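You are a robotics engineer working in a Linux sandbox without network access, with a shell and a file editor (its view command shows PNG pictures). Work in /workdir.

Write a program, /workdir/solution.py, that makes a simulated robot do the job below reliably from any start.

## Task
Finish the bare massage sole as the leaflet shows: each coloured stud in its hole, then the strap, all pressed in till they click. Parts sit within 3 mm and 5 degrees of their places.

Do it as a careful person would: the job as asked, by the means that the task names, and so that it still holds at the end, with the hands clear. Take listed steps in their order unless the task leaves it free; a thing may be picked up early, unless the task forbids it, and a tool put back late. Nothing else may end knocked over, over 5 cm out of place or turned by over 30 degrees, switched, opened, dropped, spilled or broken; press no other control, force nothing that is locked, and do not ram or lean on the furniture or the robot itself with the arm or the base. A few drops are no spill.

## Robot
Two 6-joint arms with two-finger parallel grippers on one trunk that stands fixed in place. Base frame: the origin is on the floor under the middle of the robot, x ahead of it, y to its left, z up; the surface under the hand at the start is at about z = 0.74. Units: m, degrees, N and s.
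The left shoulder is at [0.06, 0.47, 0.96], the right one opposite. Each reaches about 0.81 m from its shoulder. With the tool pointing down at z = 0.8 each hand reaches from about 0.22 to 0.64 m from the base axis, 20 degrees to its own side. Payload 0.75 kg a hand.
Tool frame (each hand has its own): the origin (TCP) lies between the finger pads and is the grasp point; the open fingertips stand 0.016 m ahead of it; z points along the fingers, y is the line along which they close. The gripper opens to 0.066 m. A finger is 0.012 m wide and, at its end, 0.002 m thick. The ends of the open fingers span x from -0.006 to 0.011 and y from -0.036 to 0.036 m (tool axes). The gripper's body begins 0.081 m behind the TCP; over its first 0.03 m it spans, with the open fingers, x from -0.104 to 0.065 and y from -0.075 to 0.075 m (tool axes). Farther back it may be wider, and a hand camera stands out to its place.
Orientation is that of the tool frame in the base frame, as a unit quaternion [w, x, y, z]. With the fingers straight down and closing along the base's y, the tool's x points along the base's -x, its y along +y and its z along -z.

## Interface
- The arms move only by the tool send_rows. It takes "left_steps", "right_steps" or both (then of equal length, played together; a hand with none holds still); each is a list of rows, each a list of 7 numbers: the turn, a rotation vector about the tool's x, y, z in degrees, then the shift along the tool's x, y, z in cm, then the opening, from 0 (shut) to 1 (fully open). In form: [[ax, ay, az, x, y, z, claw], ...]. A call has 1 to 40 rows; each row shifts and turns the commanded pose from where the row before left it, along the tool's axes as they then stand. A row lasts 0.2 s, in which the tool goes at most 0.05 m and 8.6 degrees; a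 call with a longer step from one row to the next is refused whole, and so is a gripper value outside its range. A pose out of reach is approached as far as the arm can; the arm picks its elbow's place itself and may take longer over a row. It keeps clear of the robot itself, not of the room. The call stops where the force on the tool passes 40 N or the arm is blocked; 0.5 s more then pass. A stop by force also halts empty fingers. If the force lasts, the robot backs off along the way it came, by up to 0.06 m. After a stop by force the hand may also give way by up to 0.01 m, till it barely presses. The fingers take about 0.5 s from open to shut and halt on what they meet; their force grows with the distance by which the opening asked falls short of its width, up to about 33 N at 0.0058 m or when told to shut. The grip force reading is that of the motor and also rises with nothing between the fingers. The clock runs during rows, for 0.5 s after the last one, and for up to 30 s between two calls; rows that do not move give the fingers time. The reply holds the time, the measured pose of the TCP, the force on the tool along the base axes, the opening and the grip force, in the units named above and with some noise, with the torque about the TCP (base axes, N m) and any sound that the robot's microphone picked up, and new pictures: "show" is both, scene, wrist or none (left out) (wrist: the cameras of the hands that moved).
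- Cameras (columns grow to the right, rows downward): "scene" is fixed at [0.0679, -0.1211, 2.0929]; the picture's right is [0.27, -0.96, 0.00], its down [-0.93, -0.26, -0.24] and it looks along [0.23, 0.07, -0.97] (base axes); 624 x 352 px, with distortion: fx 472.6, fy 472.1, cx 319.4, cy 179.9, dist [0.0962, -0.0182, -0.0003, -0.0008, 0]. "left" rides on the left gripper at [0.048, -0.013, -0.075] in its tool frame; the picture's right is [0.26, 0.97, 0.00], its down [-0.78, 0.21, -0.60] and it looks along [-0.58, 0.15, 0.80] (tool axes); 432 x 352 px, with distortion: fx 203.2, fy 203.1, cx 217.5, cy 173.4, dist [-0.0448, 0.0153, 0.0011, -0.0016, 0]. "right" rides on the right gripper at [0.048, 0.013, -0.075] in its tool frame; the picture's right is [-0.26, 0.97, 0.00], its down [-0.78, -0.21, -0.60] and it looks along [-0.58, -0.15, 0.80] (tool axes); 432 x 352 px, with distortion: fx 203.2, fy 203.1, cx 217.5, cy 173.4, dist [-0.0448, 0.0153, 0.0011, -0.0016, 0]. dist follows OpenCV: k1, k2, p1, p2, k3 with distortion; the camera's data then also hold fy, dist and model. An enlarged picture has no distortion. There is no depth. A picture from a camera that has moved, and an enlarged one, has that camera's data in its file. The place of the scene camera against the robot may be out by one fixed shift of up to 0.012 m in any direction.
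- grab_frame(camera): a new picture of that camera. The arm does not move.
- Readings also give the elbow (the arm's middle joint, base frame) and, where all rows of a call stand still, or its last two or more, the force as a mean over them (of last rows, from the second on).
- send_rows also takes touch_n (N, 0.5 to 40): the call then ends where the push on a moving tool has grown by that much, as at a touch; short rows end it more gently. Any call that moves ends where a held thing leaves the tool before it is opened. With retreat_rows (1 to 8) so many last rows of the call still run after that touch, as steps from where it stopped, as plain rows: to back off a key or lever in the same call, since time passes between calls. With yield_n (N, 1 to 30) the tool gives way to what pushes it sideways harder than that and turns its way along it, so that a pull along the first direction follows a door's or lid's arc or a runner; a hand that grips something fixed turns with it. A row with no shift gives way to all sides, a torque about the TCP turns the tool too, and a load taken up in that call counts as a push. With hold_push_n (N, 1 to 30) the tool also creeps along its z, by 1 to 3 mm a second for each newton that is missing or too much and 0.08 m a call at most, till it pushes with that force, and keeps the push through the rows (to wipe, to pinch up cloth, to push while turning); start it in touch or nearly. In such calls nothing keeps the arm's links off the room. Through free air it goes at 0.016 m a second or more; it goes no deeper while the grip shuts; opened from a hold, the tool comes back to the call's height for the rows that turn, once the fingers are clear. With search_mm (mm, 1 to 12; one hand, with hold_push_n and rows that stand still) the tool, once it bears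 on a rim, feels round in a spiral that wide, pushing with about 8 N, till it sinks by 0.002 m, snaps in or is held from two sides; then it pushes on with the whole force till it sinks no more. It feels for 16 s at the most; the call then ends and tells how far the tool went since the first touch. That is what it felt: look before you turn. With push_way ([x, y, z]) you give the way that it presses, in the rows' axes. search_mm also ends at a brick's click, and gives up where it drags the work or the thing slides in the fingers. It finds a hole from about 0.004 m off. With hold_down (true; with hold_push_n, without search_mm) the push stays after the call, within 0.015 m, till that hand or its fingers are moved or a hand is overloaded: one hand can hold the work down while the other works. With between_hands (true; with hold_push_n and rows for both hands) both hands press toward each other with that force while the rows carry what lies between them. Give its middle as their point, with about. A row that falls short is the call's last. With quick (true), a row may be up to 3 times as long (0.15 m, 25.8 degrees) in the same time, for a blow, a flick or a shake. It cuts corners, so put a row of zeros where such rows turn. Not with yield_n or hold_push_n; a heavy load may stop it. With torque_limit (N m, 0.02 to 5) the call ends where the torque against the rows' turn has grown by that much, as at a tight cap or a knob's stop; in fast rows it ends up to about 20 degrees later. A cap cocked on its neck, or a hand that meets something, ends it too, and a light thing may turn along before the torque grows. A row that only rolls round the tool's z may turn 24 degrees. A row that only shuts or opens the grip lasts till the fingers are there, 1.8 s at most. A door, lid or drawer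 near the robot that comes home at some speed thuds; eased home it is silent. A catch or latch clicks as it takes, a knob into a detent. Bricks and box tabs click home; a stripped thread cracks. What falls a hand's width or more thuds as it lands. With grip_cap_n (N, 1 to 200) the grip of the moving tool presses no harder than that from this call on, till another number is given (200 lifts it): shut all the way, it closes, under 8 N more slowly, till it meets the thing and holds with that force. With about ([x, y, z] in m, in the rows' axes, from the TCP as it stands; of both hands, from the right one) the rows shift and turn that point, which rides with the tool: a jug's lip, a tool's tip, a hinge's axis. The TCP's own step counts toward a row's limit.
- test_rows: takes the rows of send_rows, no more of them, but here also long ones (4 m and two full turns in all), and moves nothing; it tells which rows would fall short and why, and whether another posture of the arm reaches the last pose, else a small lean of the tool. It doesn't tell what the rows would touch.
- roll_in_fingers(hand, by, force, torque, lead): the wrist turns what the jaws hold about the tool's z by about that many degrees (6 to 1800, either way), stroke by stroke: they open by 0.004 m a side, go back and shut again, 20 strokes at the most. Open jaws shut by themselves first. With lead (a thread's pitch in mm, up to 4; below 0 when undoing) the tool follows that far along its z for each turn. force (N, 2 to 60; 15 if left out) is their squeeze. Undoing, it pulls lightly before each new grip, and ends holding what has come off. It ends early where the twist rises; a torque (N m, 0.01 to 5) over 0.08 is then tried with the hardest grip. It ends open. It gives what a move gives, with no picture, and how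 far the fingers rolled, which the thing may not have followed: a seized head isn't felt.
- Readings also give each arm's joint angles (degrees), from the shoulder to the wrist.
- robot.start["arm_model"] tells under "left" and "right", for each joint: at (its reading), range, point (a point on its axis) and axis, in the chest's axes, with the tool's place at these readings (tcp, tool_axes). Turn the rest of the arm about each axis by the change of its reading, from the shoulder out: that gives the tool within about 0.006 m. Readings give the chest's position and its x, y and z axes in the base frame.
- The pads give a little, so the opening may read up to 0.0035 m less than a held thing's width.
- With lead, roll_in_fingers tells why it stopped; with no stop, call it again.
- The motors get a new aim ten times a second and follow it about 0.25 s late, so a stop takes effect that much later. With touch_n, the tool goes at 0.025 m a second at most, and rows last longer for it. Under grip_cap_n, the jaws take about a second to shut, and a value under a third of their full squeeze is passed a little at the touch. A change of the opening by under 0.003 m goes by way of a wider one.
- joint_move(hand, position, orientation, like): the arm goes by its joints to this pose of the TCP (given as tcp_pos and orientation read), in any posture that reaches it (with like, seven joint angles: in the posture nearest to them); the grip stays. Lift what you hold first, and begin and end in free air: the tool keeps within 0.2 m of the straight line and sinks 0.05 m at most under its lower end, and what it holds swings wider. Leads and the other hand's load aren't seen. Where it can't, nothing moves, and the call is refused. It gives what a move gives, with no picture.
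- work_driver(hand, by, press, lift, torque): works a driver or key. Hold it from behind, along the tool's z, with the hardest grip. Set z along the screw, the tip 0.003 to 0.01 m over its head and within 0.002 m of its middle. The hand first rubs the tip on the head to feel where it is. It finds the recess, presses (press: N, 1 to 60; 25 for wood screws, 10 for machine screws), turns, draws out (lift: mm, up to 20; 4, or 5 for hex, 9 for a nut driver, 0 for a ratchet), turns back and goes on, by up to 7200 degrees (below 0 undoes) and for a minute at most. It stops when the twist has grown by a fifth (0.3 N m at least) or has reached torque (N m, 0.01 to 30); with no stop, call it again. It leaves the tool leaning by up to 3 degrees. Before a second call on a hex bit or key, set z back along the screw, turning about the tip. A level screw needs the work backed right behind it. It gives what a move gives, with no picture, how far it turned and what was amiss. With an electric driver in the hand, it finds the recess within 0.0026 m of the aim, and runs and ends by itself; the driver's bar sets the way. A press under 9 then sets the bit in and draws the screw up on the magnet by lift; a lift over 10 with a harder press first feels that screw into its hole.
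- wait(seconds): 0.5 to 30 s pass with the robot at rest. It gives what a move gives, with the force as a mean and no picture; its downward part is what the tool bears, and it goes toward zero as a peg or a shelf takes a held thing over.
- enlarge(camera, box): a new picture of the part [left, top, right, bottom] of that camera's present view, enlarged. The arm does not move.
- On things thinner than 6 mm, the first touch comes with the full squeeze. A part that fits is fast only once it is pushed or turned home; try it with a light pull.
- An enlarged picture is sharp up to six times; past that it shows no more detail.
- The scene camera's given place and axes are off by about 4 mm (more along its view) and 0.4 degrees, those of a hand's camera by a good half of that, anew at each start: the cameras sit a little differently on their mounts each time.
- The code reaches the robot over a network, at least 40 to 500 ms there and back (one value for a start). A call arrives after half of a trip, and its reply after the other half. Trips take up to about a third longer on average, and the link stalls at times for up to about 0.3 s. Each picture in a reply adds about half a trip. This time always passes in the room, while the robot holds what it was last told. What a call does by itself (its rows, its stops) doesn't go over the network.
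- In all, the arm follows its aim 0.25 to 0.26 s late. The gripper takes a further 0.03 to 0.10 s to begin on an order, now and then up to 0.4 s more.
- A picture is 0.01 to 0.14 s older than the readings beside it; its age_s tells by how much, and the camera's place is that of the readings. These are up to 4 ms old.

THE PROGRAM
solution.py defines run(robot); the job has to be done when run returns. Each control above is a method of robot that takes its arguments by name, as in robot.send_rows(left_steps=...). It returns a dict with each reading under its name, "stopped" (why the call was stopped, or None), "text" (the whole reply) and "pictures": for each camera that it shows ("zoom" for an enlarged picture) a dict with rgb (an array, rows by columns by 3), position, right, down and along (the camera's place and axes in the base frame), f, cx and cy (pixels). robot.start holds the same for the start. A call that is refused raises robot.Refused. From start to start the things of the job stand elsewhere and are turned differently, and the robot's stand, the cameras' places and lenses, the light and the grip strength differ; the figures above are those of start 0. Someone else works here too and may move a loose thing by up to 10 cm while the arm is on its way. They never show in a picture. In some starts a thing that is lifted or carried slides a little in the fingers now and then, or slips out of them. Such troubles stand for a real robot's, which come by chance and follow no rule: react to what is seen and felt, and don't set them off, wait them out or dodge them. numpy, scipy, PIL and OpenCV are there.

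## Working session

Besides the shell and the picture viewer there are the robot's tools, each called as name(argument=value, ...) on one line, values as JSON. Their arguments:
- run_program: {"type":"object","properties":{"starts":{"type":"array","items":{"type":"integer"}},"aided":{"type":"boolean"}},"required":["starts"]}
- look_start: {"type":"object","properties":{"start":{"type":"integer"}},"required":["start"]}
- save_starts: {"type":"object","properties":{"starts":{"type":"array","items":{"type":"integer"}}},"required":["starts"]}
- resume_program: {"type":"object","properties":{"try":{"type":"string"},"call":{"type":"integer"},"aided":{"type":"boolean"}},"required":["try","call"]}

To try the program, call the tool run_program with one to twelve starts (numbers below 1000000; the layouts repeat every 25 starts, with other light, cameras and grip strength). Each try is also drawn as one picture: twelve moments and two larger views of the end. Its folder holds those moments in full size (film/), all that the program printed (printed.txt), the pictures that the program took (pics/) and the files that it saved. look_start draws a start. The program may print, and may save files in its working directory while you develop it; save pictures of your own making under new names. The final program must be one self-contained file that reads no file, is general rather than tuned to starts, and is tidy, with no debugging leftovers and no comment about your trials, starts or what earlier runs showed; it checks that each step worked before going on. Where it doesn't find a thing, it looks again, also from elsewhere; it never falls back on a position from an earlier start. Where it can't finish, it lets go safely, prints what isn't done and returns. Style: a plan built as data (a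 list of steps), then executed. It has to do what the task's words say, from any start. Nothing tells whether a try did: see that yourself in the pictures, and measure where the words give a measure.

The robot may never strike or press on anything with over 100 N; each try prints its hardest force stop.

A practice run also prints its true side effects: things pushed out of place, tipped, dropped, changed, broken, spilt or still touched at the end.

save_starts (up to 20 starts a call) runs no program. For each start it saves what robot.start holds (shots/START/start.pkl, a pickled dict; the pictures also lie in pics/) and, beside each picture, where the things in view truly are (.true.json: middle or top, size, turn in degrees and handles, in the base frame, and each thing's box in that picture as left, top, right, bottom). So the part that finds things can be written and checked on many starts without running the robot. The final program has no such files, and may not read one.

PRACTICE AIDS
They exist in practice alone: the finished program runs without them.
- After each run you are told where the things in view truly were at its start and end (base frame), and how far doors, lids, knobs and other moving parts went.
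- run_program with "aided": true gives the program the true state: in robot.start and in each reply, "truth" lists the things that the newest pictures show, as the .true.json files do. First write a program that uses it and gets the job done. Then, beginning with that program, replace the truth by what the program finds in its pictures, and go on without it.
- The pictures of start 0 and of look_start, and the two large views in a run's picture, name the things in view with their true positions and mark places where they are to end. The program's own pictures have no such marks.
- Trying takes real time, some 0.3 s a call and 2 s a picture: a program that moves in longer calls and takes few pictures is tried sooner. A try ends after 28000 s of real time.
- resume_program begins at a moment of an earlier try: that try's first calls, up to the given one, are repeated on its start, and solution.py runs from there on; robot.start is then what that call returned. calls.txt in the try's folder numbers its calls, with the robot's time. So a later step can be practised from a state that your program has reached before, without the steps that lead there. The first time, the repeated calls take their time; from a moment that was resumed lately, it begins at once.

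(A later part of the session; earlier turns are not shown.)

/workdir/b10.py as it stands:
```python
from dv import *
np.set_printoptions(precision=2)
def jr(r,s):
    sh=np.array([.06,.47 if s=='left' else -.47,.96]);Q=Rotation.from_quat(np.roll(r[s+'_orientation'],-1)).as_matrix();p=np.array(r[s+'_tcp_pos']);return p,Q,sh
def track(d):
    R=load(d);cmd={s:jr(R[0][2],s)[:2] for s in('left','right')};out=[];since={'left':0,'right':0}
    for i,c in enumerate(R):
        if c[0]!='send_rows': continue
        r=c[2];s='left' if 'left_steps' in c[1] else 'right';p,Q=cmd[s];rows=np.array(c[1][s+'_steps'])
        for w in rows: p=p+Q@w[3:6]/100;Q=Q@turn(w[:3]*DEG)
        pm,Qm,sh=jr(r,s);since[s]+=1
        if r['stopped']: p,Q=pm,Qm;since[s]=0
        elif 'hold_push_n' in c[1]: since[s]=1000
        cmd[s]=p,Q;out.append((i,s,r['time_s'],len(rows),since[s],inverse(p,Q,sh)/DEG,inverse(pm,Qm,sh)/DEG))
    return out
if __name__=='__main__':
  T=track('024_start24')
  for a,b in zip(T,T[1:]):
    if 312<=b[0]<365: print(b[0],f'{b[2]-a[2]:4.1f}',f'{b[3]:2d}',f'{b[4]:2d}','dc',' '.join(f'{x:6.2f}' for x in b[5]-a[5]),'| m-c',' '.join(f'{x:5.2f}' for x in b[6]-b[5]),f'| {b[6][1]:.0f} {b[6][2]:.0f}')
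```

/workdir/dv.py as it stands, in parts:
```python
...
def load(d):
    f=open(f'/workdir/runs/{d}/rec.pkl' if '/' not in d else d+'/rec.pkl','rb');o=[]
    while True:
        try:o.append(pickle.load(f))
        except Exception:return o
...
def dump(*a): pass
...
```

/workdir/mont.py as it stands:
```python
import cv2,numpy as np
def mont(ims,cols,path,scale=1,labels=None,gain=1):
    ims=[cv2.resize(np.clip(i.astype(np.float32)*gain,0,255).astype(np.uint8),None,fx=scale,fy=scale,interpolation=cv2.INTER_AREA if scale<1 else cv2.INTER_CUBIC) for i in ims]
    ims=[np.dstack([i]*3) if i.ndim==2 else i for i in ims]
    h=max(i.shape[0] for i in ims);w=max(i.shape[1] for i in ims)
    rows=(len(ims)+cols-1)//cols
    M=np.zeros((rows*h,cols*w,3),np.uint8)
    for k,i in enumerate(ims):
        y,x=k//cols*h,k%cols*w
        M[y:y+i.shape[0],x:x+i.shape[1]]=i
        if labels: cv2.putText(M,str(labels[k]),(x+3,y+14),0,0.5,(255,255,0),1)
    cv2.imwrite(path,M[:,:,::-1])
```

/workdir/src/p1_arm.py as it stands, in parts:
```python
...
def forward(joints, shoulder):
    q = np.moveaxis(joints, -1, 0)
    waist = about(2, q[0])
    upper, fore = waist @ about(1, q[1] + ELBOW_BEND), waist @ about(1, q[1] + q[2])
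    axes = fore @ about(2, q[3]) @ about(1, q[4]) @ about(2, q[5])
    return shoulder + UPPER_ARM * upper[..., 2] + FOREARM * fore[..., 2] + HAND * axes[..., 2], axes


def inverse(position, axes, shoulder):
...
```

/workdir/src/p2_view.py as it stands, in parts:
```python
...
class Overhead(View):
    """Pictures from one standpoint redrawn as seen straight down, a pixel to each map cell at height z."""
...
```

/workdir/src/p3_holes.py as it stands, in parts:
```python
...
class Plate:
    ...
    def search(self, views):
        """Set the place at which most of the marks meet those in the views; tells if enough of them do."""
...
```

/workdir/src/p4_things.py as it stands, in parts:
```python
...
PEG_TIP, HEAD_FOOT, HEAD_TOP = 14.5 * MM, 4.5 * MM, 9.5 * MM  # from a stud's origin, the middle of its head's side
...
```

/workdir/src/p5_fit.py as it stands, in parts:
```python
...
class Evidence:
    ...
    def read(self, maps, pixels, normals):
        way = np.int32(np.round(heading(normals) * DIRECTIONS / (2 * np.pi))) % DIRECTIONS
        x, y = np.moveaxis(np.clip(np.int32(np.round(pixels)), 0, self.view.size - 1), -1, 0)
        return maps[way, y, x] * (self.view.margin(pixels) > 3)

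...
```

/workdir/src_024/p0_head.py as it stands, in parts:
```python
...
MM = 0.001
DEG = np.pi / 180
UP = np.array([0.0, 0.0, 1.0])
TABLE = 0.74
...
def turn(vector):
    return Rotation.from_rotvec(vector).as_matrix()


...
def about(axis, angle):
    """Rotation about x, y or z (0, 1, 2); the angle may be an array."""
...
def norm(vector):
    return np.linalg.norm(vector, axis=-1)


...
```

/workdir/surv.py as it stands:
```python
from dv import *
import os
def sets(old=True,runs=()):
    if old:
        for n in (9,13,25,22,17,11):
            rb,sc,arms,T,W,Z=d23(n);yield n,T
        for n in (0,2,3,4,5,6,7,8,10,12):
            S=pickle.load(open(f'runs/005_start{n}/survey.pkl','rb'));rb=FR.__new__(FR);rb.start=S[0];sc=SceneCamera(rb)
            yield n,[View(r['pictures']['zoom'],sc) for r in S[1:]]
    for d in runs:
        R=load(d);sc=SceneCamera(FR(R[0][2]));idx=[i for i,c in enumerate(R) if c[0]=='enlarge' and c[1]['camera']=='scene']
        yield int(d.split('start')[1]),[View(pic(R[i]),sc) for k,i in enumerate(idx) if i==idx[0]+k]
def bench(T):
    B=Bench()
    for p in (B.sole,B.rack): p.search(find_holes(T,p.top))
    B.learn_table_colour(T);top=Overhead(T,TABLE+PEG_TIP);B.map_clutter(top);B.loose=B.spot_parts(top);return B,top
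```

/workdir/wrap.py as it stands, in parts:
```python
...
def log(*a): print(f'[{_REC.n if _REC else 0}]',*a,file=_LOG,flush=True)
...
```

run_program(starts=[100,105,111,122], aided=true)

```text
start 100: the program ran to its end; ended at 3948 s after 1591 calls; force stops 0; side effects: none; picture: runs/025_start100/film.png
truly, at the start (base frame, m): bare massage sole middle [0.46, -0.086, 0.752], turned -90.0 degrees; red stud middle [0.517, 0.185, 0.752], turned 165.0 degrees; green stud middle [0.347, 0.178, 0.752], turned 133.0 degrees; white stud middle [0.531, 0.229, 0.752], turned 55.0 degrees; yellow stud middle [0.29, 0.094, 0.752], turned 128.0 degrees; red stud middle [0.289, 0.199, 0.752], turned 137.0 degrees; green stud middle [0.562, -0.001, 0.752], turned -5.0 degrees; yellow stud middle [0.511, 0.106, 0.752], turned -27.0 degrees; red stud middle [0.279, -0.093, 0.752], turned 22.0 degrees; green stud middle [0.276, -0.019, 0.752], turned -141.0 degrees; white stud middle [0.496, -0.016, 0.754], turned 143.0 degrees; yellow stud middle [0.421, 0.189, 0.752], turned 61.0 degrees; yellow stud middle [0.585, 0.172, 0.752], turned -76.0 degrees; slipper strap middle [0.562, 0.081, 0.772], turned -89.0 degrees; shelf support middle [0.438, 0.273, 0.746], turned 86.0 degrees; shelf support middle [0.342, 0.273, 0.746], turned 95.0 degrees
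truly, at the end (base frame, m): bare massage sole middle [0.465, -0.091, 0.752], turned -89.0 degrees; red stud middle [0.517, 0.185, 0.752], turned 165.0 degrees; green stud middle [0.347, 0.178, 0.752], turned 133.0 degrees; white stud middle [0.531, 0.229, 0.752], turned 55.0 degrees; yellow stud middle [0.356, -0.11, 0.766], turned 106.0 degrees; red stud middle [0.289, 0.199, 0.752], turned 137.0 degrees; green stud middle [0.61, -0.229, 0.749], turned -122.0 degrees; yellow stud middle [0.356, -0.076, 0.766], turned -48.0 degrees; red stud middle [0.324, 0.084, 0.766], turned -63.0 degrees; green stud middle [0.563, -0.11, 0.766], turned 121.0 degrees; white stud middle [0.496, -0.02, 0.754], turned 129.0 degrees; yellow stud middle [0.453, -0.109, 0.766], turned 108.0 degrees; yellow stud middle [0.488, -0.072, 0.766], turned -127.0 degrees; slipper strap middle [0.581, 0.089, 0.772], turned -77.0 degrees; shelf support middle [0.342, 0.273, 0.746], turned 95.0 degrees; shelf support middle [0.438, 0.273, 0.746], turned 86.0 degrees
part cannot be gripped where it lies
Setback: the red part cannot be gripped where it lies
Setback: the red part cannot be gripped where it lies
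Setback: the red part cannot be gripped where it lies
Setback: the red part cannot be gripped where it lies
Setback: the red part cannot be gripped where it lies
Setback: the red part cannot be gripped where it lies
Setback: the red part cannot be gripped where it lies
Setback: the red part cannot be gripped where it lies
Setback: the red part cannot be gripped where it lies
Setback: the red part cannot be gripped where it lies
Setback: the red part cannot be gripped where it lies
Setback: the red part cannot be gripped where it lies
Setback: the red part cannot be gripped where it lies
Setback: the red part cannot be gripped where it lies
Setback: the red part cannot be gripped where it lies
Setback: the red part cannot be gripped where it lies
Setback: the red part cannot be gripped where it lies
Setback: the red part cannot be gripped where it lies
Setback: the red part cannot be gripped where it lies
Setback: the red part cannot be gripped where it lies
Setback: no green part is to be seen
Setback: no green part is to be seen
Setback: no green part is to be seen
Setback: no green part is to be seen
Setback: no green part is to be seen
Setback: no green part is to be seen
Setback: no green part is to be seen
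Setback: no green part is to be seen
Setback: no green part is to be seen
Setback: no green part is to be seen
Setback: the fingers did not close on the green part
Setback: no green part is to be seen
Setback: no green part is to be seen
Setback: no green part is to be seen
Setback: no green part is to be seen
Setback: no green part is to be seen
Setback: the yellow part has not clicked
Setback: no yellow part is to be seen
Not done: the white part at (64, 0) mm from the sole's middle; it could not be put in.
Not done: the white part at (-76, 0) mm from the sole's middle; it could not be put in.
Not done: the red part at (100, 17) mm from the sole's middle; it could not be put in.
Not done: the red part at (26, -18) mm from the sole's middle; it could not be put in.
Not done: the red part at (-44, 19) mm from the sole's middle; it could not be put in.
Not done: the green part at (-10, 20) mm from the sole's middle; it could not be put in.
Not done: the green part at (-44, -17) mm from the sole's middle; it could not be put in.
Not done: the strap part at (26, 0) mm from the sole's middle; it was not begun.

start 105: the program ran to its end; ended at 1824 s after 759 calls; force stops 1, the hardest at 40 N; side effects: none; picture: runs/025_start105/film.png
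truly, at the start (base frame, m): bare massage sole middle [0.46, -0.145, 0.752], turned -90.0 degrees; red stud middle [0.342, -0.051, 0.752], turned 131.0 degrees; green stud middle [0.261, -0.141, 0.752], turned 167.0 degrees; white stud middle [0.279, 0.097, 0.752], turned 71.0 degrees; yellow stud middle [0.513, -0.031, 0.752], turned 144.0 degrees; red stud middle [0.284, -0.057, 0.752], turned 11.0 degrees; green stud middle [0.344, 0.136, 0.752], turned 85.0 degrees; yellow stud middle [0.655, 0.136, 0.752], turned 165.0 degrees; red stud middle [0.547, 0.188, 0.752], turned -9.0 degrees; green stud middle [0.287, -0.197, 0.752], turned 54.0 degrees; white stud middle [0.274, 0.017, 0.752], turned -178.0 degrees; yellow stud middle [0.556, 0.078, 0.752], turned 130.0 degrees; yellow stud middle [0.382, 0.143, 0.752], turned 3.0 degrees; slipper strap middle [0.596, 0.0, 0.772], turned -91.0 degrees; shelf support middle [0.342, 0.223, 0.746], turned 95.0 degrees; shelf support middle [0.438, 0.223, 0.746], turned 86.0 degrees
truly, at the end (base frame, m): bare massage sole middle [0.473, -0.154, 0.752], turned -85.0 degrees; red stud middle [0.569, -0.128, 0.766], turned 115.0 degrees; green stud middle [0.459, -0.134, 0.766], turned 71.0 degrees; white stud middle [0.534, -0.148, 0.766], turned 17.0 degrees; yellow stud middle [0.363, -0.145, 0.766], turned 136.0 degrees; red stud middle [0.498, -0.169, 0.766], turned -37.0 degrees; green stud middle [0.428, -0.174, 0.766], turned 102.0 degrees; yellow stud middle [0.462, -0.172, 0.766], turned -137.0 degrees; red stud middle [0.425, -0.138, 0.766], turned -67.0 degrees; green stud middle [0.572, -0.166, 0.766], turned -29.0 degrees; white stud middle [0.395, -0.16, 0.766], turned 141.0 degrees; yellow stud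 middle [0.495, -0.133, 0.766], turned 102.0 degrees; yellow stud middle [0.365, -0.179, 0.766], turned 36.0 degrees; slipper strap middle [0.588, 0.029, 0.762], turned -96.0 degrees; shelf support middle [0.342, 0.223, 0.746], turned 95.0 degrees; header post middle [0.412, 0.325, 0.747], turned -90.0 degrees
Setback: the white part has not clicked
Setback: the red part does not go in
Setback: the green part has not clicked
Setback: the green part has not clicked
Setback: the yellow part has not clicked
Setback: the yellow part has not clicked
Setback: the yellow part has not clicked
Setback: stopped in row 5 (right hand): the force on the tool passed its limit at 40 N (the readings are from after the stop); the commanded pose is now the measured one
Setback: no strap part is to be seen
Setback: no strap part is to be seen
Setback: no strap part is to be seen
Setback: no strap part is to be seen
Setback: no strap part is to be seen
Setback: no strap part is to be seen
Setback: no strap part is to be seen
Not done: the strap part at (26, 0) mm from the sole's middle; it could not be put in.

start 111: the program ran to its end; ended at 1223 s after 577 calls; force stops 1, the hardest at 48 N; side effects: none; picture: runs/025_start111/film.png
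truly, at the start (base frame, m): bare massage sole middle [0.42, -0.037, 0.752], turned -91.0 degrees; red stud middle [0.524, 0.244, 0.752], turned -170.0 degrees; green stud middle [0.508, 0.161, 0.752], turned 4.0 degrees; white stud middle [0.269, 0.164, 0.752], turned 137.0 degrees; yellow stud middle [0.368, 0.05, 0.752], turned 75.0 degrees; red stud middle [0.503, 0.294, 0.752], turned -36.0 degrees; green stud middle [0.569, 0.224, 0.752], turned -150.0 degrees; yellow stud middle [0.509, 0.08, 0.752], turned 8.0 degrees; red stud middle [0.426, 0.029, 0.752], turned -137.0 degrees; green stud middle [0.287, 0.245, 0.752], turned -90.0 degrees; white stud middle [0.373, 0.244, 0.752], turned -170.0 degrees; yellow stud middle [0.527, 0.113, 0.752], turned -3.0 degrees; yellow stud middle [0.28, 0.056, 0.752], turned -87.0 degrees; slipper strap middle [0.584, 0.116, 0.772], turned -88.0 degrees; shelf support middle [0.342, 0.323, 0.746], turned 95.0 degrees; shelf support middle [0.438, 0.323, 0.746], turned 86.0 degrees
truly, at the end (base frame, m): bare massage sole middle [0.432, -0.054, 0.752], turned -85.0 degrees; red stud middle [0.528, -0.028, 0.766], turned 130.0 degrees; green stud middle [0.387, -0.074, 0.766], turned -46.0 degrees; white stud middle [0.354, -0.059, 0.766], turned -166.0 degrees; yellow stud middle [0.324, -0.079, 0.766], turned 63.0 degrees; red stud middle [0.457, -0.069, 0.766], turned -91.0 degrees; green stud middle [0.531, -0.066, 0.766], turned 124.0 degrees; yellow stud middle [0.421, -0.072, 0.766], turned -28.0 degrees; red stud middle [0.384, -0.038, 0.767], turned -137.0 degrees; green stud middle [0.418, -0.034, 0.766], turned -35.0 degrees; white stud middle [0.494, -0.048, 0.766], turned 42.0 degrees; yellow stud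 middle [0.322, -0.045, 0.767], turned -37.0 degrees; slipper strap middle [0.456, -0.051, 0.788], turned -85.0 degrees; shelf support middle [0.342, 0.323, 0.746], turned 95.0 degrees
Setback: the white part has not clicked
Setback: the red part has not clicked
Setback: stopped in row 22 (right hand): the force on the tool passed its limit at 48 N (the readings are from after the stop); the commanded pose is now the measured one
Setback: the green part has not clicked
Setback: the yellow part has not clicked
Setback: the sole is not where it was
All twelve studs and the strap have clicked home.

start 122: the program ran to its end; ended at 1620 s after 757 calls; force stops 2, the hardest at 40 N; side effects: none; picture: runs/025_start122/film.png
truly, at the start (base frame, m): bare massage sole middle [0.494, -0.241, 0.752], turned -89.0 degrees; red stud middle [0.6, 0.003, 0.752], turned 2.0 degrees; green stud middle [0.437, 0.011, 0.752], turned -82.0 degrees; white stud middle [0.319, 0.037, 0.752], turned -128.0 degrees; yellow stud middle [0.335, -0.057, 0.752], turned 90.0 degrees; red stud middle [0.413, -0.177, 0.752], turned -4.0 degrees; green stud middle [0.458, -0.149, 0.752], turned 155.0 degrees; yellow stud middle [0.32, -0.009, 0.752], turned 85.0 degrees; red stud middle [0.444, 0.051, 0.752], turned -87.0 degrees; green stud middle [0.506, 0.034, 0.752], turned 55.0 degrees; white stud middle [0.599, 0.064, 0.752], turned -88.0 degrees; yellow stud middle [0.529, -0.172, 0.752], turned 16.0 degrees; yellow stud middle [0.337, -0.115, 0.752], turned -103.0 degrees; slipper strap middle [0.63, -0.076, 0.772], turned 144.0 degrees; shelf support middle [0.392, 0.123, 0.746], turned 95.0 degrees; shelf support middle [0.488, 0.123, 0.746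], turned 86.0 degrees
truly, at the end (base frame, m): bare massage sole middle [0.493, -0.25, 0.752], turned -86.0 degrees; red stud middle [0.446, -0.234, 0.766], turned 80.0 degrees; green stud middle [0.48, -0.231, 0.766], turned -138.0 degrees; white stud middle [0.555, -0.246, 0.766], turned -155.0 degrees; yellow stud middle [0.383, -0.24, 0.766], turned 40.0 degrees; red stud middle [0.59, -0.226, 0.766], turned 30.0 degrees; green stud middle [0.592, -0.264, 0.766], turned 102.0 degrees; yellow stud middle [0.386, -0.274, 0.766], turned 76.0 degrees; red stud middle [0.518, -0.266, 0.766], turned -83.0 degrees; green stud middle [0.448, -0.27, 0.766], turned 81.0 degrees; white stud middle [0.415, -0.255, 0.766], turned -142.0 degrees; yellow stud middle [0.482, -0.268, 0.766], turned 28.0 degrees; yellow stud middle [0.516, -0.23, 0.766], turned -135.0 degrees; slipper strap middle [0.664, -0.091, 0.762], turned 114.0 degrees; shelf support middle [0.392, 0.123, 0.746], turned 95.0 degrees
Setback: there is no red part where it was expected
Setback: the red part has not clicked
Setback: the red part has not clicked
Setback: the green part has not clicked
Setback: the green part has not clicked
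Setback: there is no strap part where it was expected
Setback: the strap part is no longer where it was
Setback: there is no strap part where it was expected
Setback: there is no strap part where it was expected
Setback: there is no strap part where it was expected
Setback: there is no strap part where it was expected
Setback: there is no strap part where it was expected
Setback: there is no strap part where it was expected
Not done: the strap part at (26, 0) mm from the sole's middle; it could not be put in.
```

```bash
cd /workdir && cat > sumlog.py <<'E'
import sys,re
bad='-b' in sys.argv
for d in [a for a in sys.argv[1:] if a[0]!='-']:
    L=open(d+'/log.txt').read().split('\n');o='';low=None;n=0;print('==',d,L[-2])
    for l in L:
        m=re.match(r'\[(\d+)\] +(\S+) ?(.*)',l)
        if not m: continue
        c,k,r=m.groups();v=lambda i=0:re.sub(r'\s+',' ',re.findall(r'\[([^\]]*)\]',r)[i].strip());z=lambda i=0:v(i).split()[-1]
        rd=lambda s:' '.join(str(round(float(x))) for x in s.replace(',','').split())
        if k=='lower': low=v();n+=1
        elif k=='inspect': o+=f"\n{c} {r[:3]} T{float(re.search(r'tilt (\S+)',r)[1]):.0f}"
        elif k=='route': x=r.split();o+=f" {x[1][0]}{x[3]}{'S' if x[5]=='True' else 'r'}{float(x[0]):.0f}"
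        elif k=='closed': o+=f" lo{n}({rd(low)})";n=0
        elif k=='moved':
            if max(abs(float(x)) for x in v().split())>1.8 or abs(float(v(1).split()[1]))>4: o+=f" MV({rd(v())}|{rd(v(1))})"
        elif k=='TEXT':
            if 'snap' in r: o+=' SNAP'
            if 'thud' in r: o+=' THUD'
        elif k=='sunk': o+=f" lo{n}({rd(low)}) s({rd(v())})";n=0
        elif k=='felt': o+=f" FELT({rd(v())})"
        elif k in('pushed','tipped'): o+=f" {k[0]}({rd(v())}|{rd(v(1))})"
        elif k=='risen':
            if abs(float(z())-30)>8: o+=f" UP({rd(v())})"
        elif k=='SETBACK': o+=f' !!{r[:42]}'
    print('\n'.join(l for l in o.split('\n') if not bad or re.search('!!|MV|FELT|UP|THUD',l)))
E
python3 sumlog.py runs/025_start105 runs/025_start111 | cut -c1-260; grep -h friction runs/025*/log.txt
```

```text
== runs/025_start105 [759] real 2452 cpu 204

72 whi T2 r20S0 lo7(1 -2 -3) lo5(-2 0 -1) s(-1 -1 11) FELT(0 -1 3) p(-1 -1 4|-10 -9 0) !!the white part has not clicked
107 whi T0 lo2(-2 -1 0) s(1 1 0) SNAP t(-1 0 -1|-16 -11 -2)
116 whi T2 r15S0 lo4(0 -1 0) lo3(-1 -1 0) s(-1 -1 11) SNAP FELT(1 1 0) p(0 0 0|-3 -2 0)
138 red T1 r15S0 lo5(-1 0 0) lo3(0 -1 0) s(0 0 8) SNAP FELT(4 2 0) p(2 2 0|-18 -13 -1)
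161 red T1 r15S0 lo4(0 1 1) lo5(-2 -1 -2) s(-2 -1 10) SNAP FELT(1 1 1) p(0 0 1|-12 -10 -1)
186 red T1 l35S5 lo4(0 1 -1) lo6(0 -1 0) s(1 -2 11) FELT(-1 -2 6) MV(-2 0 -3|0 -6 0) lo5(-1 1 -1) s(-1 1 5) FELT(3 -4 5) lo3(0 2 -1) s(-1 2 11) FELT(-1 1 6) !!the red part does not go in lo5(1 0 -1) s(3 -2 11) FELT(2 -2 5) UP(1 -2 39)
249 red T2 r15S0 lo3(-1 0 0) lo5(-1 -1 -2) s(0 -1 10) SNAP FELT(1 1 1) p(1 1 1|2 2 1)
272 gre T0 r15S1 lo3(0 0 0) lo3(-1 0 -2) s(-1 0 10) SNAP FELT(2 2 2) p(2 1 2|-8 -4 -2)
293 gre T0 r15S1 lo5(1 0 -1) lo4(-1 0 -2) s(0 0 10) FELT(2 2 0) p(1 1 1|-8 -8 0) !!the green part has not clicked
324 gre T4 SNAP lo4(-3 -2 -3) s(-3 -2 -1) t(-4 -3 1|-14 -13 -1)
335 gre T0 r25S2 lo3(1 -2 -2) lo6(-1 -1 -2) s(0 0 9) FELT(0 0 2) p(0 0 2|0 0 2) !!the green part has not clicked
367 gre T8 lo3(-1 0 0) s(0 1 0) SNAP t(-1 0 0|2 1 2)
377 yel T4 r20S1 lo5(-1 -1 -3) lo3(0 -1 1) s(0 -1 8) FELT(2 1 3) p(2 1 3|0 0 1) !!the yellow part has not clicked
408 yel T3 lo3(0 0 1) s(0 -1 2) SNAP t(-3 -2 0|-2 -1 1)
418 yel T0 r35S4 lo5(-1 -1 -2) lo9(-2 1 -1) s(-3 0 11) FELT(2 -5 2) p(2 -5 2|-1 0 2) !!the yellow part has not clicked
454 yel T1 SNAP lo3(0 0 2) s(0 1 -1) t(0 1 -1|-3 -4 2)
465 yel T0 l20r5 lo4(0 0 0) lo6(0 0 0) s(0 2 4) FELT(0 2 1) UP(2 -3 38)
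489 yel T3 r15S0 lo5(-1 0 -2) lo5(-2 -3 -1) s(-2 -2 10) FELT(1 1 1) p(-1 0 2|-9 -8 -1) !!the yellow part has not clicked
521 yel T2 lo5(2 0 0) s(1 0 1) SNAP t(-2 -2 -1|-12 -10 0)
534 yel T1 l30r10 lo4(0 1 -1) lo4(-1 0 -1) s(1 1 1)
555 yel T2 r15S0 lo4(1 0 1) lo5(0 -1 -2) s(1 -1 10) SNAP FELT(2 1 1) p(1 0 1|-9 -7 -1)
579 str T3 r50r12 !!stopped in row 5 (right hand): the force o !!no strap part is to be seen !!no strap part is to be seen !!no strap part is to be seen !!no strap part is to be seen !!no strap part is to be seen !!no strap part is to be seen !!no strap part i
== runs/025_start111 [577] real 1560 cpu 144

72 whi T166 l39r13 lo4(0 0 0) lo7(0 0 0) s(0 0 1)
93 whi T90 l50S5 lo4(1 0 0) lo5(1 -1 -1) s(1 -1 10) FELT(-5 1 0) p(-4 2 0|-4 6 1) !!the white part has not clicked
125 whi T1 lo2(0 0 2) s(0 1 0) SNAP t(0 1 0|-16 -16 0)
135 whi T2 l15S1 lo5(0 1 0) SNAP lo4(0 0 0) s(-1 0 1) p(-2 1 2|-9 15 0)
158 red T0 l30S2 lo5(-2 1 -2) lo5(0 0 -3) s(0 0 9) FELT(2 -3 1) p(1 -3 1|12 -13 0) UP(2 -1 40) !!the red part has not clicked
190 red T2 lo3(0 0 1) s(0 -1 2) SNAP t(-5 -6 -4|13 12 3)
201 red T0 l25S1 lo4(0 0 0) lo2(1 0 0) s(0 0 4) SNAP FELT(2 -4 0) p(2 -4 0|3 -2 2) UP(2 -3 40)
222 red T159 r29r34 lo9(1 2 9) !!stopped in row 22 (right hand): the force  lo4(-1 -1 -1) s(1 1 0) UP(1 1 38)
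255 red T91 l41r8 lo4(0 0 0) MV(3 0 2|0 -3 0) lo5(0 0 0) s(0 0 0)
275 red T1 l15S0 lo5(0 0 0) lo4(0 1 -2) s(0 1 9) SNAP FELT(1 -3 0) p(1 -2 2|-10 15 1)
299 gre T0 l15r5 lo3(0 1 1) lo4(-1 1 -1) s(0 0 0)
318 gre T1 r20S0 lo4(0 -3 -2) lo3(-2 -2 0) s(-2 -2 11) SNAP FELT(1 1 0) p(0 0 2|-15 -12 0)
341 gre T1 l15S1 lo4(-1 0 0) lo3(-1 0 -3) s(-1 0 8) SNAP FELT(1 -3 1) p(1 -2 1|-12 16 -1)
363 gre T1 l20S1 lo5(0 0 0) lo5(-1 0 0) s(-1 0 11) FELT(1 -4 3) p(0 -3 6|-12 20 2) !!the green part has not clicked
395 gre T1 lo3(-1 0 1) s(-1 0 1) SNAP t(-3 5 -3|-8 15 0)
405 yel T0 l15S0 lo5(0 1 -1) lo3(1 0 1) s(0 0 10) SNAP FELT(1 -5 1) p(1 -4 2|-5 10 0)
429 yel T2 r15S0 lo6(0 2 0) SNAP lo4(0 0 0) s(0 0 0) p(0 0 0|4 6 2)
453 yel T1 r15S0 lo3(0 -2 0) lo5(-1 -2 -2) s(-1 -1 9) SNAP FELT(1 2 0) p(1 1 1|-13 -15 1)
477 yel T1 l25S1 lo5(-1 0 -1) lo4(0 0 1) s(0 1 10) FELT(2 -4 1) p(2 -4 1|-6 9 0) !!the yellow part has not clicked
508 yel T2 lo3(0 1 -1) s(0 0 0) SNAP t(0 -1 0|-13 -13 0)
519 str T1 l30S5 lo4(0 -1 0) !!the sole is not where it was lo9(1 0 1) s(1 0 3)
552 str T2 l30S4 lo4(0 1 0) SNAP lo4(-1 0 -6) s(-1 1 2) p(-1 2 3|-18 20 -2)
[7] friction left [15.2 95.7 42.4  6.1 15.   2.2]
[14] friction right [ 6.  89.7 35.7 14.3 17.1 21.9]
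[7] friction left [ 10.9 106.7  15.9  11.    0.   25.2]
[14] friction right [10.9 92.5 53.2 15.8 32.  33. ]
[7] friction left [13.8 83.2 35.   6.8 12.4  4.9]
[14] friction right [ 15.1 108.2  36.8  15.3  29.9  26.5]
[7] friction left [12.4 91.9 41.  14.5 12.2 22.6]
[14] friction right [ 3.4 86.5 37.6 15.6 24.2 32.3]
```

```bash
cd /workdir && grep -vE "lower|carry|rock" runs/025_start100/log.txt | head -34 | cut -c1-420
```

```text
[7] friction left [15.2 95.7 42.4  6.1 15.   2.2]
[14] friction right [ 6.  89.7 35.7 14.3 17.1 21.9]
[20]     search 3 of 12
[22]     search 6 of 12
[24]     search 9 of 12
[24]     search 16 of 16
[24] survey [ 462.3 -100.7   -0.1] [408.   84.1  -0.9] [('white', 500, -35, 754), ('white', 581, 56, 754), ('green', 566, -17, 754), ('yellow', 589, 156, 754), ('yellow', 515, 91, 754)]
[60]     search 3.0 of 12
[62]     search 5.5 of 12
[64]     search 9.5 of 12
[64]     search 16.5 of 16
[64] survey [ 462.3 -100.7   -0.1] [407.7  84.   -0.9] [('white', 535, 213, 754), ('white', 500, -34, 754), ('red', 521, 170, 754), ('green', 566, -17, 754), ('green', 623, 249, 754), ('green', 608, 220, 754), ('yellow', 589, 156, 754), ('yellow', 515, 91, 754), ('strap', 567, 65, 740)]
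[64] cal 13:0.14 11:0.13 8:0.10 11:0.13 12:0.11 12:0.14 10:0.19 12:0.19 10:0.12 12:0.15 6:0.15 8:4.11 17:1.60 5:0.11 9:0.05 16:0.04
[69]     search 3.5 of 12
[71]     search 4.5 of 12
[73]     search 9.5 of 12
[73]     search 16.5 of 16
[73] survey [457.8 -87.6  -0.2] [405.2  77.6  -0.2] []
[73] STEP ('white', (64, 0))
[90]   rated []
[90] SETBACK no white part is to be seen
[95]     search 3.5 of 12
[97]     search 5.5 of 12
[99]     search 9.5 of 12
[99]     search 16.5 of 16
[99] survey [457.8 -87.6  -0.2] [405.1  77.3  -0.2] [('white', 495, -23, 754), ('white', 569, 78, 754), ('green', 562, -4, 754), ('yellow', 512, 103, 754)]
[99]   rated [(np.float64(22.2), 495, -23, 754), (np.float64(26.2), 569, 78, 754)]
[104]   inspect white [496.1 -20.  753.9] tilt 113.8 az -90.9 like [0.57, 0.64] | true-fit [-0.2  1.7 -0.9] tilt 112 yaw 143.0
[104]   route 168.5 right lean 59 to False [336.3 123.6 758.5] 0
[104] SETBACK the white part cannot be gripped where it lies
[109]     search 3.5 of 12
[111]     search 5.5 of 12
[113]     search 9.5 of 12
[113]     search 16.5 of 16
```

```bash
cd /workdir && awk -F'[][]' '$2>=116 && $2<=160' runs/025_start105/log.txt | grep -v carry | cut -c1-230; grep -h -B1 sunk runs/025_start1{05,11,22}/log.txt | grep -o "stopped in row [0-9]*" | sort | uniq -c;  grep -h -B1 pushed runs/025_start1{05,11,22}/log.txt | grep -o "stopped in row [0-9]*" | sort | uniq -c
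```

```text
[116]   inspect white [267.4  16.6 754.5] tilt 2.2 az -34.1 like [0.57, 0.67] | true-fit [6.7 0.4 0. ] tilt 0 yaw -178.0
[116]   route 0.4 right lean 15 to True [ 376.4 -144.8  768.5] 0
[118]   hover white [267.3  16.6 754.5] tilt 0.0 az -163.4 like [0.6] | true-fit [ 6.6  0.4 -0. ] tilt 0 yaw -178.0
[118]     shift [-0.  0.  0.]
[118]       lower [-1.3 -1.  21.3] [-0.   0.3  0.5] [3.8, 4.6, 5.1]
[119]       lower [-0.2  0.7  5.9] [-0.2  0.2 -0.2] [-7.6, -15.1, 4.7]
[120]       lower [-0.3  0.1  0.9] [-0.  -0.1  0.5] [1.4, 5.0, 4.6]
[121]       lower [-0.2 -0.8 -0.5] [-0.   0.1 -0.5] [2.9, 5.1, 5.0]
[122]     closed [-1.1  0.  -0.8] w 0.0236 25.2
[122]     outlook [ 0.  0. 50.] 9
[124]     plate 10 of 14 least 6
[124]     shifted [-0.3 -0.4] res [0.  0.  0.3 0.1 0.2 0.3 0.1 0.3 0.4 1.1]
[126]     kept/slid 0.56 0.57 [-0.6  0.2  0.6] [-0.  -4.8 -0. ]
[126]   grip white [ 375.  -146.7  801.5] tilt 1.1 az -126.5 like [0.56] | true-fit [ 6.   1.7 -0. ] tilt 1 yaw 135.0
[126]     moved in hand [-0.2  0.3 -0.2] [-0.  -0.7  0. ] w 0.0236 24.8
[127]     plate 9 of 13 least 1
[127]     shifted [ 0.1 -0.1] res [0.  0.  0.  0.2 0.3 0.2 0.2 0.5 1.2]
[127]     put lean 14
[127]       lower [-1.  -1.  21.4] [ 1.  -0.7 -0.1] [3.7, 2.6, 5.4]
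[128]       lower [1.2 0.7 6.4] [ 0.1  0.1 -0.2] [-8.4, -10.0, 4.1]
[129]       lower [-0.9 -1.1 -0.4] [0.  0.2 0.2] [4.4, 4.0, 4.1]
[130]       TEXT stopped in row 2 (right hand): the force on the tool changed by as much as was asked; the commanded pose now lies on the row's line, as far along as the tool got
[130]     sunk [-1.  -0.8 10.8] [-4.0, -1.1, -0.7]
[131]       TEXT the right tool went since the first touch: [0.0002, 0.0005, -0.001] | heard: snap | stopped in row 5 (right hand): it sank and bears again, or is held from two sides; the commanded pose is now the measured one
[131]     felt [ 0.7  1.3 -0.2] [5.7, 6.1, 6.7]
[132]       TEXT stopped in row 11 (right hand): the force on the tool changed by as much as was asked; the commanded pose now lies on the row's line, as far along as the tool got
[132]     pushed [-0.1  0.5 -0.2] [-2.7, -1.5, 0.0] None
[134]     risen [ 0.8 -0.6 31. ] [-2.2, -2.8, -9.3]
[134] STEP ('red', (100, 17))
[134]   rated [(np.float64(6.2), 543, 186, 754), (np.float64(0.1), 337, -52, 754), (np.float64(0.2), 279, -58, 754)]
[138]   inspect red [336.3 -51.5 754.2] tilt 0.8 az -78.2 like [0.68, 0.69] | true-fit [5.7 0.4 0.3] tilt 0 yaw 131.0
[138]   route 0.1 right lean 15 to True [ 552.4 -131.1  768.5] 0
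[140]   hover red [336.  -51.8 754.4] tilt 0.1 az 30.8 like [0.69] | true-fit [6.  0.8 0.1] tilt 0 yaw 131.0
[140]     shift [-0.3 -0.3  0.2]
[140]       lower [-2.   1.6 24.9] [0.1 0.1 0.1] [2.6, 5.3, 5.8]
[141]       lower [ 0.7 -1.7  6. ] [-0.5 -0.   0.1] [1.1, 2.1, 5.0]
[142]       lower [ 0.9 -0.4  1.3] [-0.  -0.2 -0.3] [2.5, 3.0, 5.6]
[143]       lower [1.2 1.9 1.5] [ 0.6 -0.3  0.1] [-1.2, -4.6, 5.7]
[144]       lower [-0.6  0.3  0.4] [ 0.1  0.4 -0.6] [5.3, 7.3, 4.9]
[145]     closed [-1.5  0.  -0. ] w 0.0165 24.8
[145]     outlook [-60.  40.  50.] 5
[147]     plate 5 of 9 least 3
[147]     shifted [0.3 0.5] res [0.1 0.3 0.5 0.6 0.8]
[149]     kept/slid 0.59 0.60 [-0.7 -0.   3. ] [-0.  -4.5  0. ]
[149]   grip red [ 550.7 -131.2  791.5] tilt 0.1 az -66.0 like [0.59] | true-fit [ 5.3  1.2 -0. ] tilt 1 yaw 110.0
[149]     moved in hand [0.4 0.4 0.5] [-0.  -0.6 -0. ] w 0.0165 25.0
[150]     plate 1 of 1 least 1
[150]     shifted [-0.3  0.1] res [0.2]
[150]     put lean 14
[150]       lower [-1.1 -0.3 12. ] [ 0.2 -0.  -0.2] [2.8, 2.8, 4.7]
[151]       lower [0.7 0.  3.1] [-0.  -0.2  0.2] [-17.7, -12.7, 3.7]
[152]       lower [-0.2 -0.7 -0.5] [-0.1  0.1 -0.3] [4.9, 3.6, 4.5]
[153]       TEXT stopped in row 5 (right hand): the force on the tool changed by as much as was asked; the commanded pose now lies on the row's line, as far along as the tool got
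[153]     sunk [-0.5 -0.2  8.3] [-9.4, -7.3, -1.1]
[154]       TEXT the right tool went since the first touch: [0.0004, 0.0004, -0.0008] | heard: snap | stopped in row 5 (right hand): it sank and bears again, or is held from two sides; the commanded pose is now the measured one
[154]     felt [3.5 2.4 0.3] [9.9, 8.2, 2.6]
[155]       TEXT stopped in row 9 (right hand): the force on the tool changed by as much as was asked; the commanded pose now lies on the row's line, as far along as the tool got
[155]     pushed [2.3 1.7 0.5] [-17.9, -12.9, -0.7] None
[157]     risen [-0.3  0.6 34.7] [-2.8, -1.5, -8.0]
[157] STEP ('red', (26, -18))
[157]   rated [(np.float64(6.2), 543, 186, 754), (np.float64(0.2), 279, -58, 754)]
      2 stopped in row 1
     21 stopped in row 2
     16 stopped in row 3
     12 stopped in row 4
      4 stopped in row 5
      3 stopped in row 6
      7 stopped in row 7
      2 stopped in row 11
      1 stopped in row 12
      3 stopped in row 2
     14 stopped in row 3
      5 stopped in row 5
      3 stopped in row 6
      6 stopped in row 7
      2 stopped in row 8
      1 stopped in row 9
```

```bash
cd /workdir && cat > c3.py <<'E'
from surv import *
o=[]
for n,T in sets(False,sys.argv[1:]):
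    top=Overhead(T,TABLE+PEG_TIP);o.append(np.clip(top.rgb*1.4,0,255).astype('u1')[::-1,::-1])
    o.append(cv2.imread(sorted(glob.glob(f'runs/{sys.argv[1]}/pics/*scene.png'))[0])[...,::-1])
mont(o,2,'v/a.png',scale=.7)
E
python3 c3.py 025_start100
```

```text
(no output)
```

View /workdir/v/a.png

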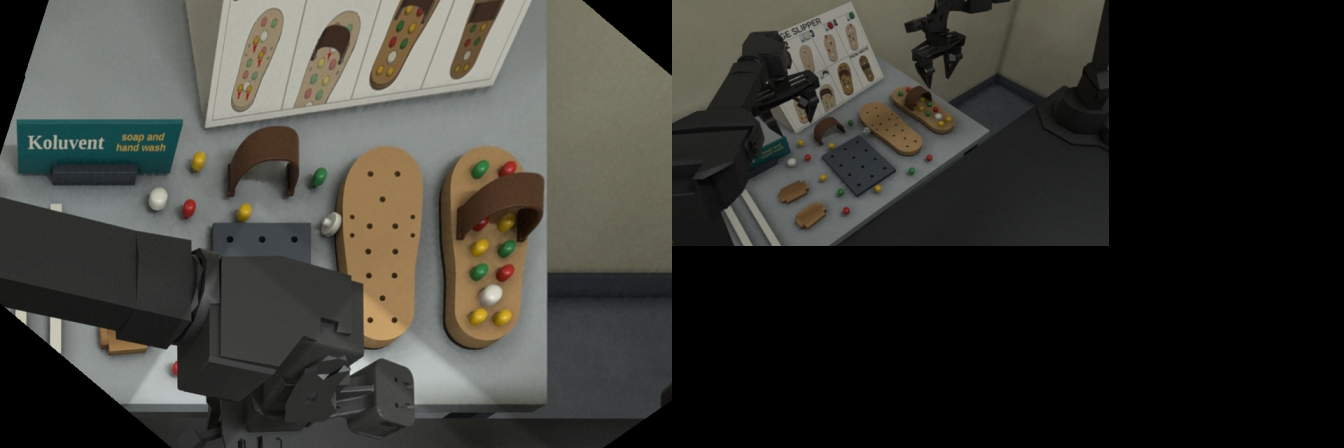

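save_starts(starts=[200,201,202,203,204,205,206,207,208,209,210,211,212,213,214,215,216,217,218,219])

```text
shots/200: start.pkl, pics/000_scene.true.json, pics/000_right.true.json, pics/000_left.true.json
shots/201: start.pkl, pics/000_scene.true.json, pics/000_right.true.json, pics/000_left.true.json
shots/202: start.pkl, pics/000_scene.true.json, pics/000_right.true.json, pics/000_left.true.json
shots/203: start.pkl, pics/000_scene.true.json, pics/000_right.true.json, pics/000_left.true.json
shots/204: start.pkl, pics/000_scene.true.json, pics/000_right.true.json, pics/000_left.true.json
shots/205: start.pkl, pics/000_scene.true.json, pics/000_right.true.json, pics/000_left.true.json
shots/206: start.pkl, pics/000_scene.true.json, pics/000_right.true.json, pics/000_left.true.json
shots/207: start.pkl, pics/000_scene.true.json, pics/000_right.true.json, pics/000_left.true.json
shots/208: start.pkl, pics/000_scene.true.json, pics/000_right.true.json, pics/000_left.true.json
shots/209: start.pkl, pics/000_scene.true.json, pics/000_right.true.json, pics/000_left.true.json
shots/210: start.pkl, pics/000_scene.true.json, pics/000_right.true.json, pics/000_left.true.json
shots/211: start.pkl, pics/000_scene.true.json, pics/000_right.true.json, pics/000_left.true.json
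shots/212: start.pkl, pics/000_scene.true.json, pics/000_right.true.json, pics/000_left.true.json
shots/213: start.pkl, pics/000_scene.true.json, pics/000_right.true.json, pics/000_left.true.json
shots/214: start.pkl, pics/000_scene.true.json, pics/000_right.true.json, pics/000_left.true.json
shots/215: start.pkl, pics/000_scene.true.json, pics/000_right.true.json, pics/000_left.true.json
shots/216: start.pkl, pics/000_scene.true.json, pics/000_right.true.json, pics/000_left.true.json
shots/217: start.pkl, pics/000_scene.true.json, pics/000_right.true.json, pics/000_left.true.json
shots/218: start.pkl, pics/000_scene.true.json, pics/000_right.true.json, pics/000_left.true.json
shots/219: start.pkl, pics/000_scene.true.json, pics/000_right.true.json, pics/000_left.true.json
```

```bash
cd /workdir && cat > c5.py <<'E'
from dv import *
np.set_printoptions(precision=2)
o=[]
for f in glob.glob('shots/*/start.pkl')+glob.glob('runs/025*/rec.pkl'):
    s=pickle.load(open(f,'rb'));s=s[2] if isinstance(s,tuple) else s;p=s['pictures']['scene'];d=np.array(p['position'])-(.45,0,.74)
    o.append((np.arcsin(d[2]/norm(d))/DEG,f.split('/')[1][-3:],np.array(p['position']),p['f']))
for e in sorted(o,key=lambda e:e[0]): print(f'{e[1]}:{e[0]:.0f}°',e[2],f'f{e[3]:.0f}',end=' | ')
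E
python3 c5.py
```

```text
25:40° [ 0.22 -0.98  1.58] f473 | 13:41° [ 0.4  -0.74  1.38] f473 | 9:44° [0.26 0.56 1.31] f456 | 100:47° [-0.15  0.39  1.51] f473 | 218:55° [ 0.45 -0.55  1.54] f473 | 4:64° [ 0.03 -0.24  1.71] f390 | 22:65° [ 0.15 -0.34  1.7 ] f473 | 20:67° [0.22 0.36 1.71] f460 | 216:67° [-0.05 -0.2   2.03] f473 | 217:67° [ 0.1  -0.19  1.69] f392 | 208:67° [ 0.09 -0.39  2.02] f473 | 219:68° [ 0.06 -0.06  1.69] f436 | 213:68° [ 0.08 -0.39  2.04] f473 | 11:68° [0.24 0.33 1.7 ] f414 | 211:68° [ 0.06 -0.04  1.68] f422 | 19:68° [0.06 0.02 1.69] f392 | 6:68° [ 0.15 -0.25  1.72] f473 | 205:68° [-0.02 -0.23  2.05] f473 | 209:69° [ 0.11 -0.15  1.69] f419 | 204:69° [ 0.19 -0.28  1.75] f426 | 206:70° [0.09 0.06 1.72] f377 | 212:70° [ 0.12 -0.09  1.67] f432 | 111:70° [0.23 0.29 1.73] f371 | 7:70° [0.06 0.17 1.92] f417 | 210:71° [ 0.13 -0.04  1.68] f444 | 207:71° [ 0.19 -0.22  1.74] f368 | 14:71° [0.13 0.09 1.72] f335 | 202:71° [ 0.16 -0.13  1.68] f473 | 215:72° [ 0.14 -0.02  1.7 ] f473 | 24:72° [ 0.18 -0.15  1.71] f459 | 5:72° [ 0.2  -0.2   1.75] f392 | 17:72° [ 0.14 -0.03  1.72] f342 | 26:73° [ 0.16 -0.03  1.7 ] f331 | 0:73° [ 0.07 -0.12  2.09] f473 | 8:74° [0.17 0.05 1.71] f328 | 50:74° [ 0.14 -0.24  2.09] f473 | 21:74° [ 0.21 -0.11  1.68] f442 | 105:75° [0.08 0.01 2.09] f473 | 3:75° [ 0.2  -0.08  1.72] f342 | 200:75° [ 0.1  -0.07  2.11] f473 | 12:76° [ 0.13 -0.    2.04] f473 | 1:76° [ 0.23 -0.07  1.72] f350 | 203:77° [ 0.23 -0.09  1.73] f351 | 15:77° [0.26 0.13 1.73] f335 | 122:77° [ 0.27 -0.15  1.76] f355 | 2:77° [0.24 0.07 1.73] f358 | 10:77° [ 0.26 -0.1   1.71] f454 | 201:78° [ 0.26 -0.1   1.72] f405 | 214:79° [0.26 0.01 1.74] f336 | 23:79° [ 0.33 -0.14  1.72] f452 | 18:80° [ 0.36 -0.16  1.74] f468 | 16:80° [ 0.29 -0.08  1.76] f351 | 
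```

```bash
cd /workdir && cat > c6.py <<'E'
from b10 import *
import re
A=[]
for d in sys.argv[1:]:
    R=load(d);L=open(f'runs/{d}/log.txt').read().split('\n');ix=[int(re.match(r'\[(\d+)',l)[1]) for l in L if ' lower ' in l];S=set(ix);k=0
    for i in ix:
        k=k+1 if i-1 in S else 0
        if not k: continue
        c=R[i];s='left' if 'left_steps' in c[1] else 'right';j=i-1
        while R[j][0]!='send_rows': j-=1
        p,Q,sh=jr(R[j][2],s);q0=inverse(p,Q,sh);q1=inverse(*jr(c[2],s));qs=[]
        for w in np.array(c[1][s+'_steps']): p=p+Q@w[3:6]/100;Q=Q@turn(w[:3]*DEG);qs.append(inverse(p,Q,sh))
        want=qs[-1]-qs[0];e=(forward(q1,0)[0]-forward(q0+want,0)[0])@about(2,q0[0])
        A.append(np.r_[(qs[0]-q0)/DEG,want/DEG,(q1-q0)/DEG,e/MM,k,norm(forward(q0,0)[0][:2]),(forward(q0+want,0)[0]-forward(q0,0)[0])[2]/MM,c[2]['time_s']-R[j][2]['time_s']])
A=np.array(A);dl,w,g,e,k,r,dz,dt=A[:,:6],A[:,6:12],A[:,12:18],A[:,18:21],A[:,21],A[:,22],A[:,23],A[:,24]
for kk in (1,2,3,4): m=(k==kk)if kk<4 else k>=4;print('step',kk,m.sum(),'err',e[m].mean(0),e[m].std(0),'q',(g-w)[m].mean(0),(g-w)[m].std(0),'dz %.1f dt %.1f'%(dz[m].mean(),dt[m].mean()))
for j in range(6):
    o=[]
    for lo,hi in ((.04,.15),(.15,.4),(.4,9)):
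        for rev in (0,1):
            m=(k>1)&(abs(w[:,j])>lo)&(abs(w[:,j])<=hi)&((abs(dl[:,j])>.05)==rev);x=((g-w)*np.sign(w))[m,j]
            o.append(f'{"R" if rev else "s"}{m.sum():3d} {x.mean():5.2f}±{x.std():.2f}' if m.sum()>3 else ' '*15)
    print(j,' | '.join(o))
pickle.dump(A,open('ctl.pkl','wb'))
E
python3 c6.py 025_start105 025_start111 025_start122
```

```text
step 1 124 err [ 0.63 -0.11  0.49] [1.52 0.87 2.76] q [-0.01  0.07 -0.21 -0.02  0.12  0.03] [0.1  0.25 0.37 0.33 0.33 0.42] dz -14.7 dt 2.4
step 2 121 err [-0.03 -0.06 -0.15] [1.37 0.76 2.04] q [ 0.    0.01  0.04 -0.03 -0.06  0.  ] [0.08 0.17 0.31 0.38 0.31 0.45] dz -5.3 dt 1.4
step 3 91 err [0.12 0.12 0.08] [1.26 0.67 1.4 ] q [ 0.01  0.02 -0.06  0.03  0.03  0.01] [0.07 0.13 0.3  0.34 0.33 0.4 ] dz -2.2 dt 1.3
step 4 85 err [0.24 0.3  0.31] [1.34 0.79 1.82] q [ 0.03 -0.02  0.    0.05 -0.06  0.03] [0.07 0.16 0.24 0.39 0.34 0.53] dz -1.9 dt 1.3
0 s 88 -0.01±0.08 | R 78 -0.03±0.08 | s  8 -0.06±0.14 | R 18  0.01±0.08 |                 |                
1 s 79  0.01±0.10 |                 | s 95  0.01±0.13 |                 | s 80 -0.02±0.23 |                
2 s 47  0.10±0.19 | R 35  0.12±0.19 | s 37  0.01±0.21 | R 71  0.10±0.24 | s 13  0.13±0.36 | R 61  0.24±0.35
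3 s 35  0.17±0.24 | R 51  0.09±0.28 | s 39  0.12±0.33 | R 59  0.05±0.31 | s 38  0.11±0.52 | R 45  0.22±0.45
4 s 28  0.05±0.24 | R 14  0.20±0.26 | s 64  0.08±0.29 | R 33  0.09±0.29 | s111  0.06±0.32 | R 30  0.25±0.41
5 s 26  0.13±0.41 | R 24  0.15±0.37 | s 40  0.19±0.31 | R 58  0.24±0.42 | s 45  0.12±0.45 | R 78  0.31±0.44
```

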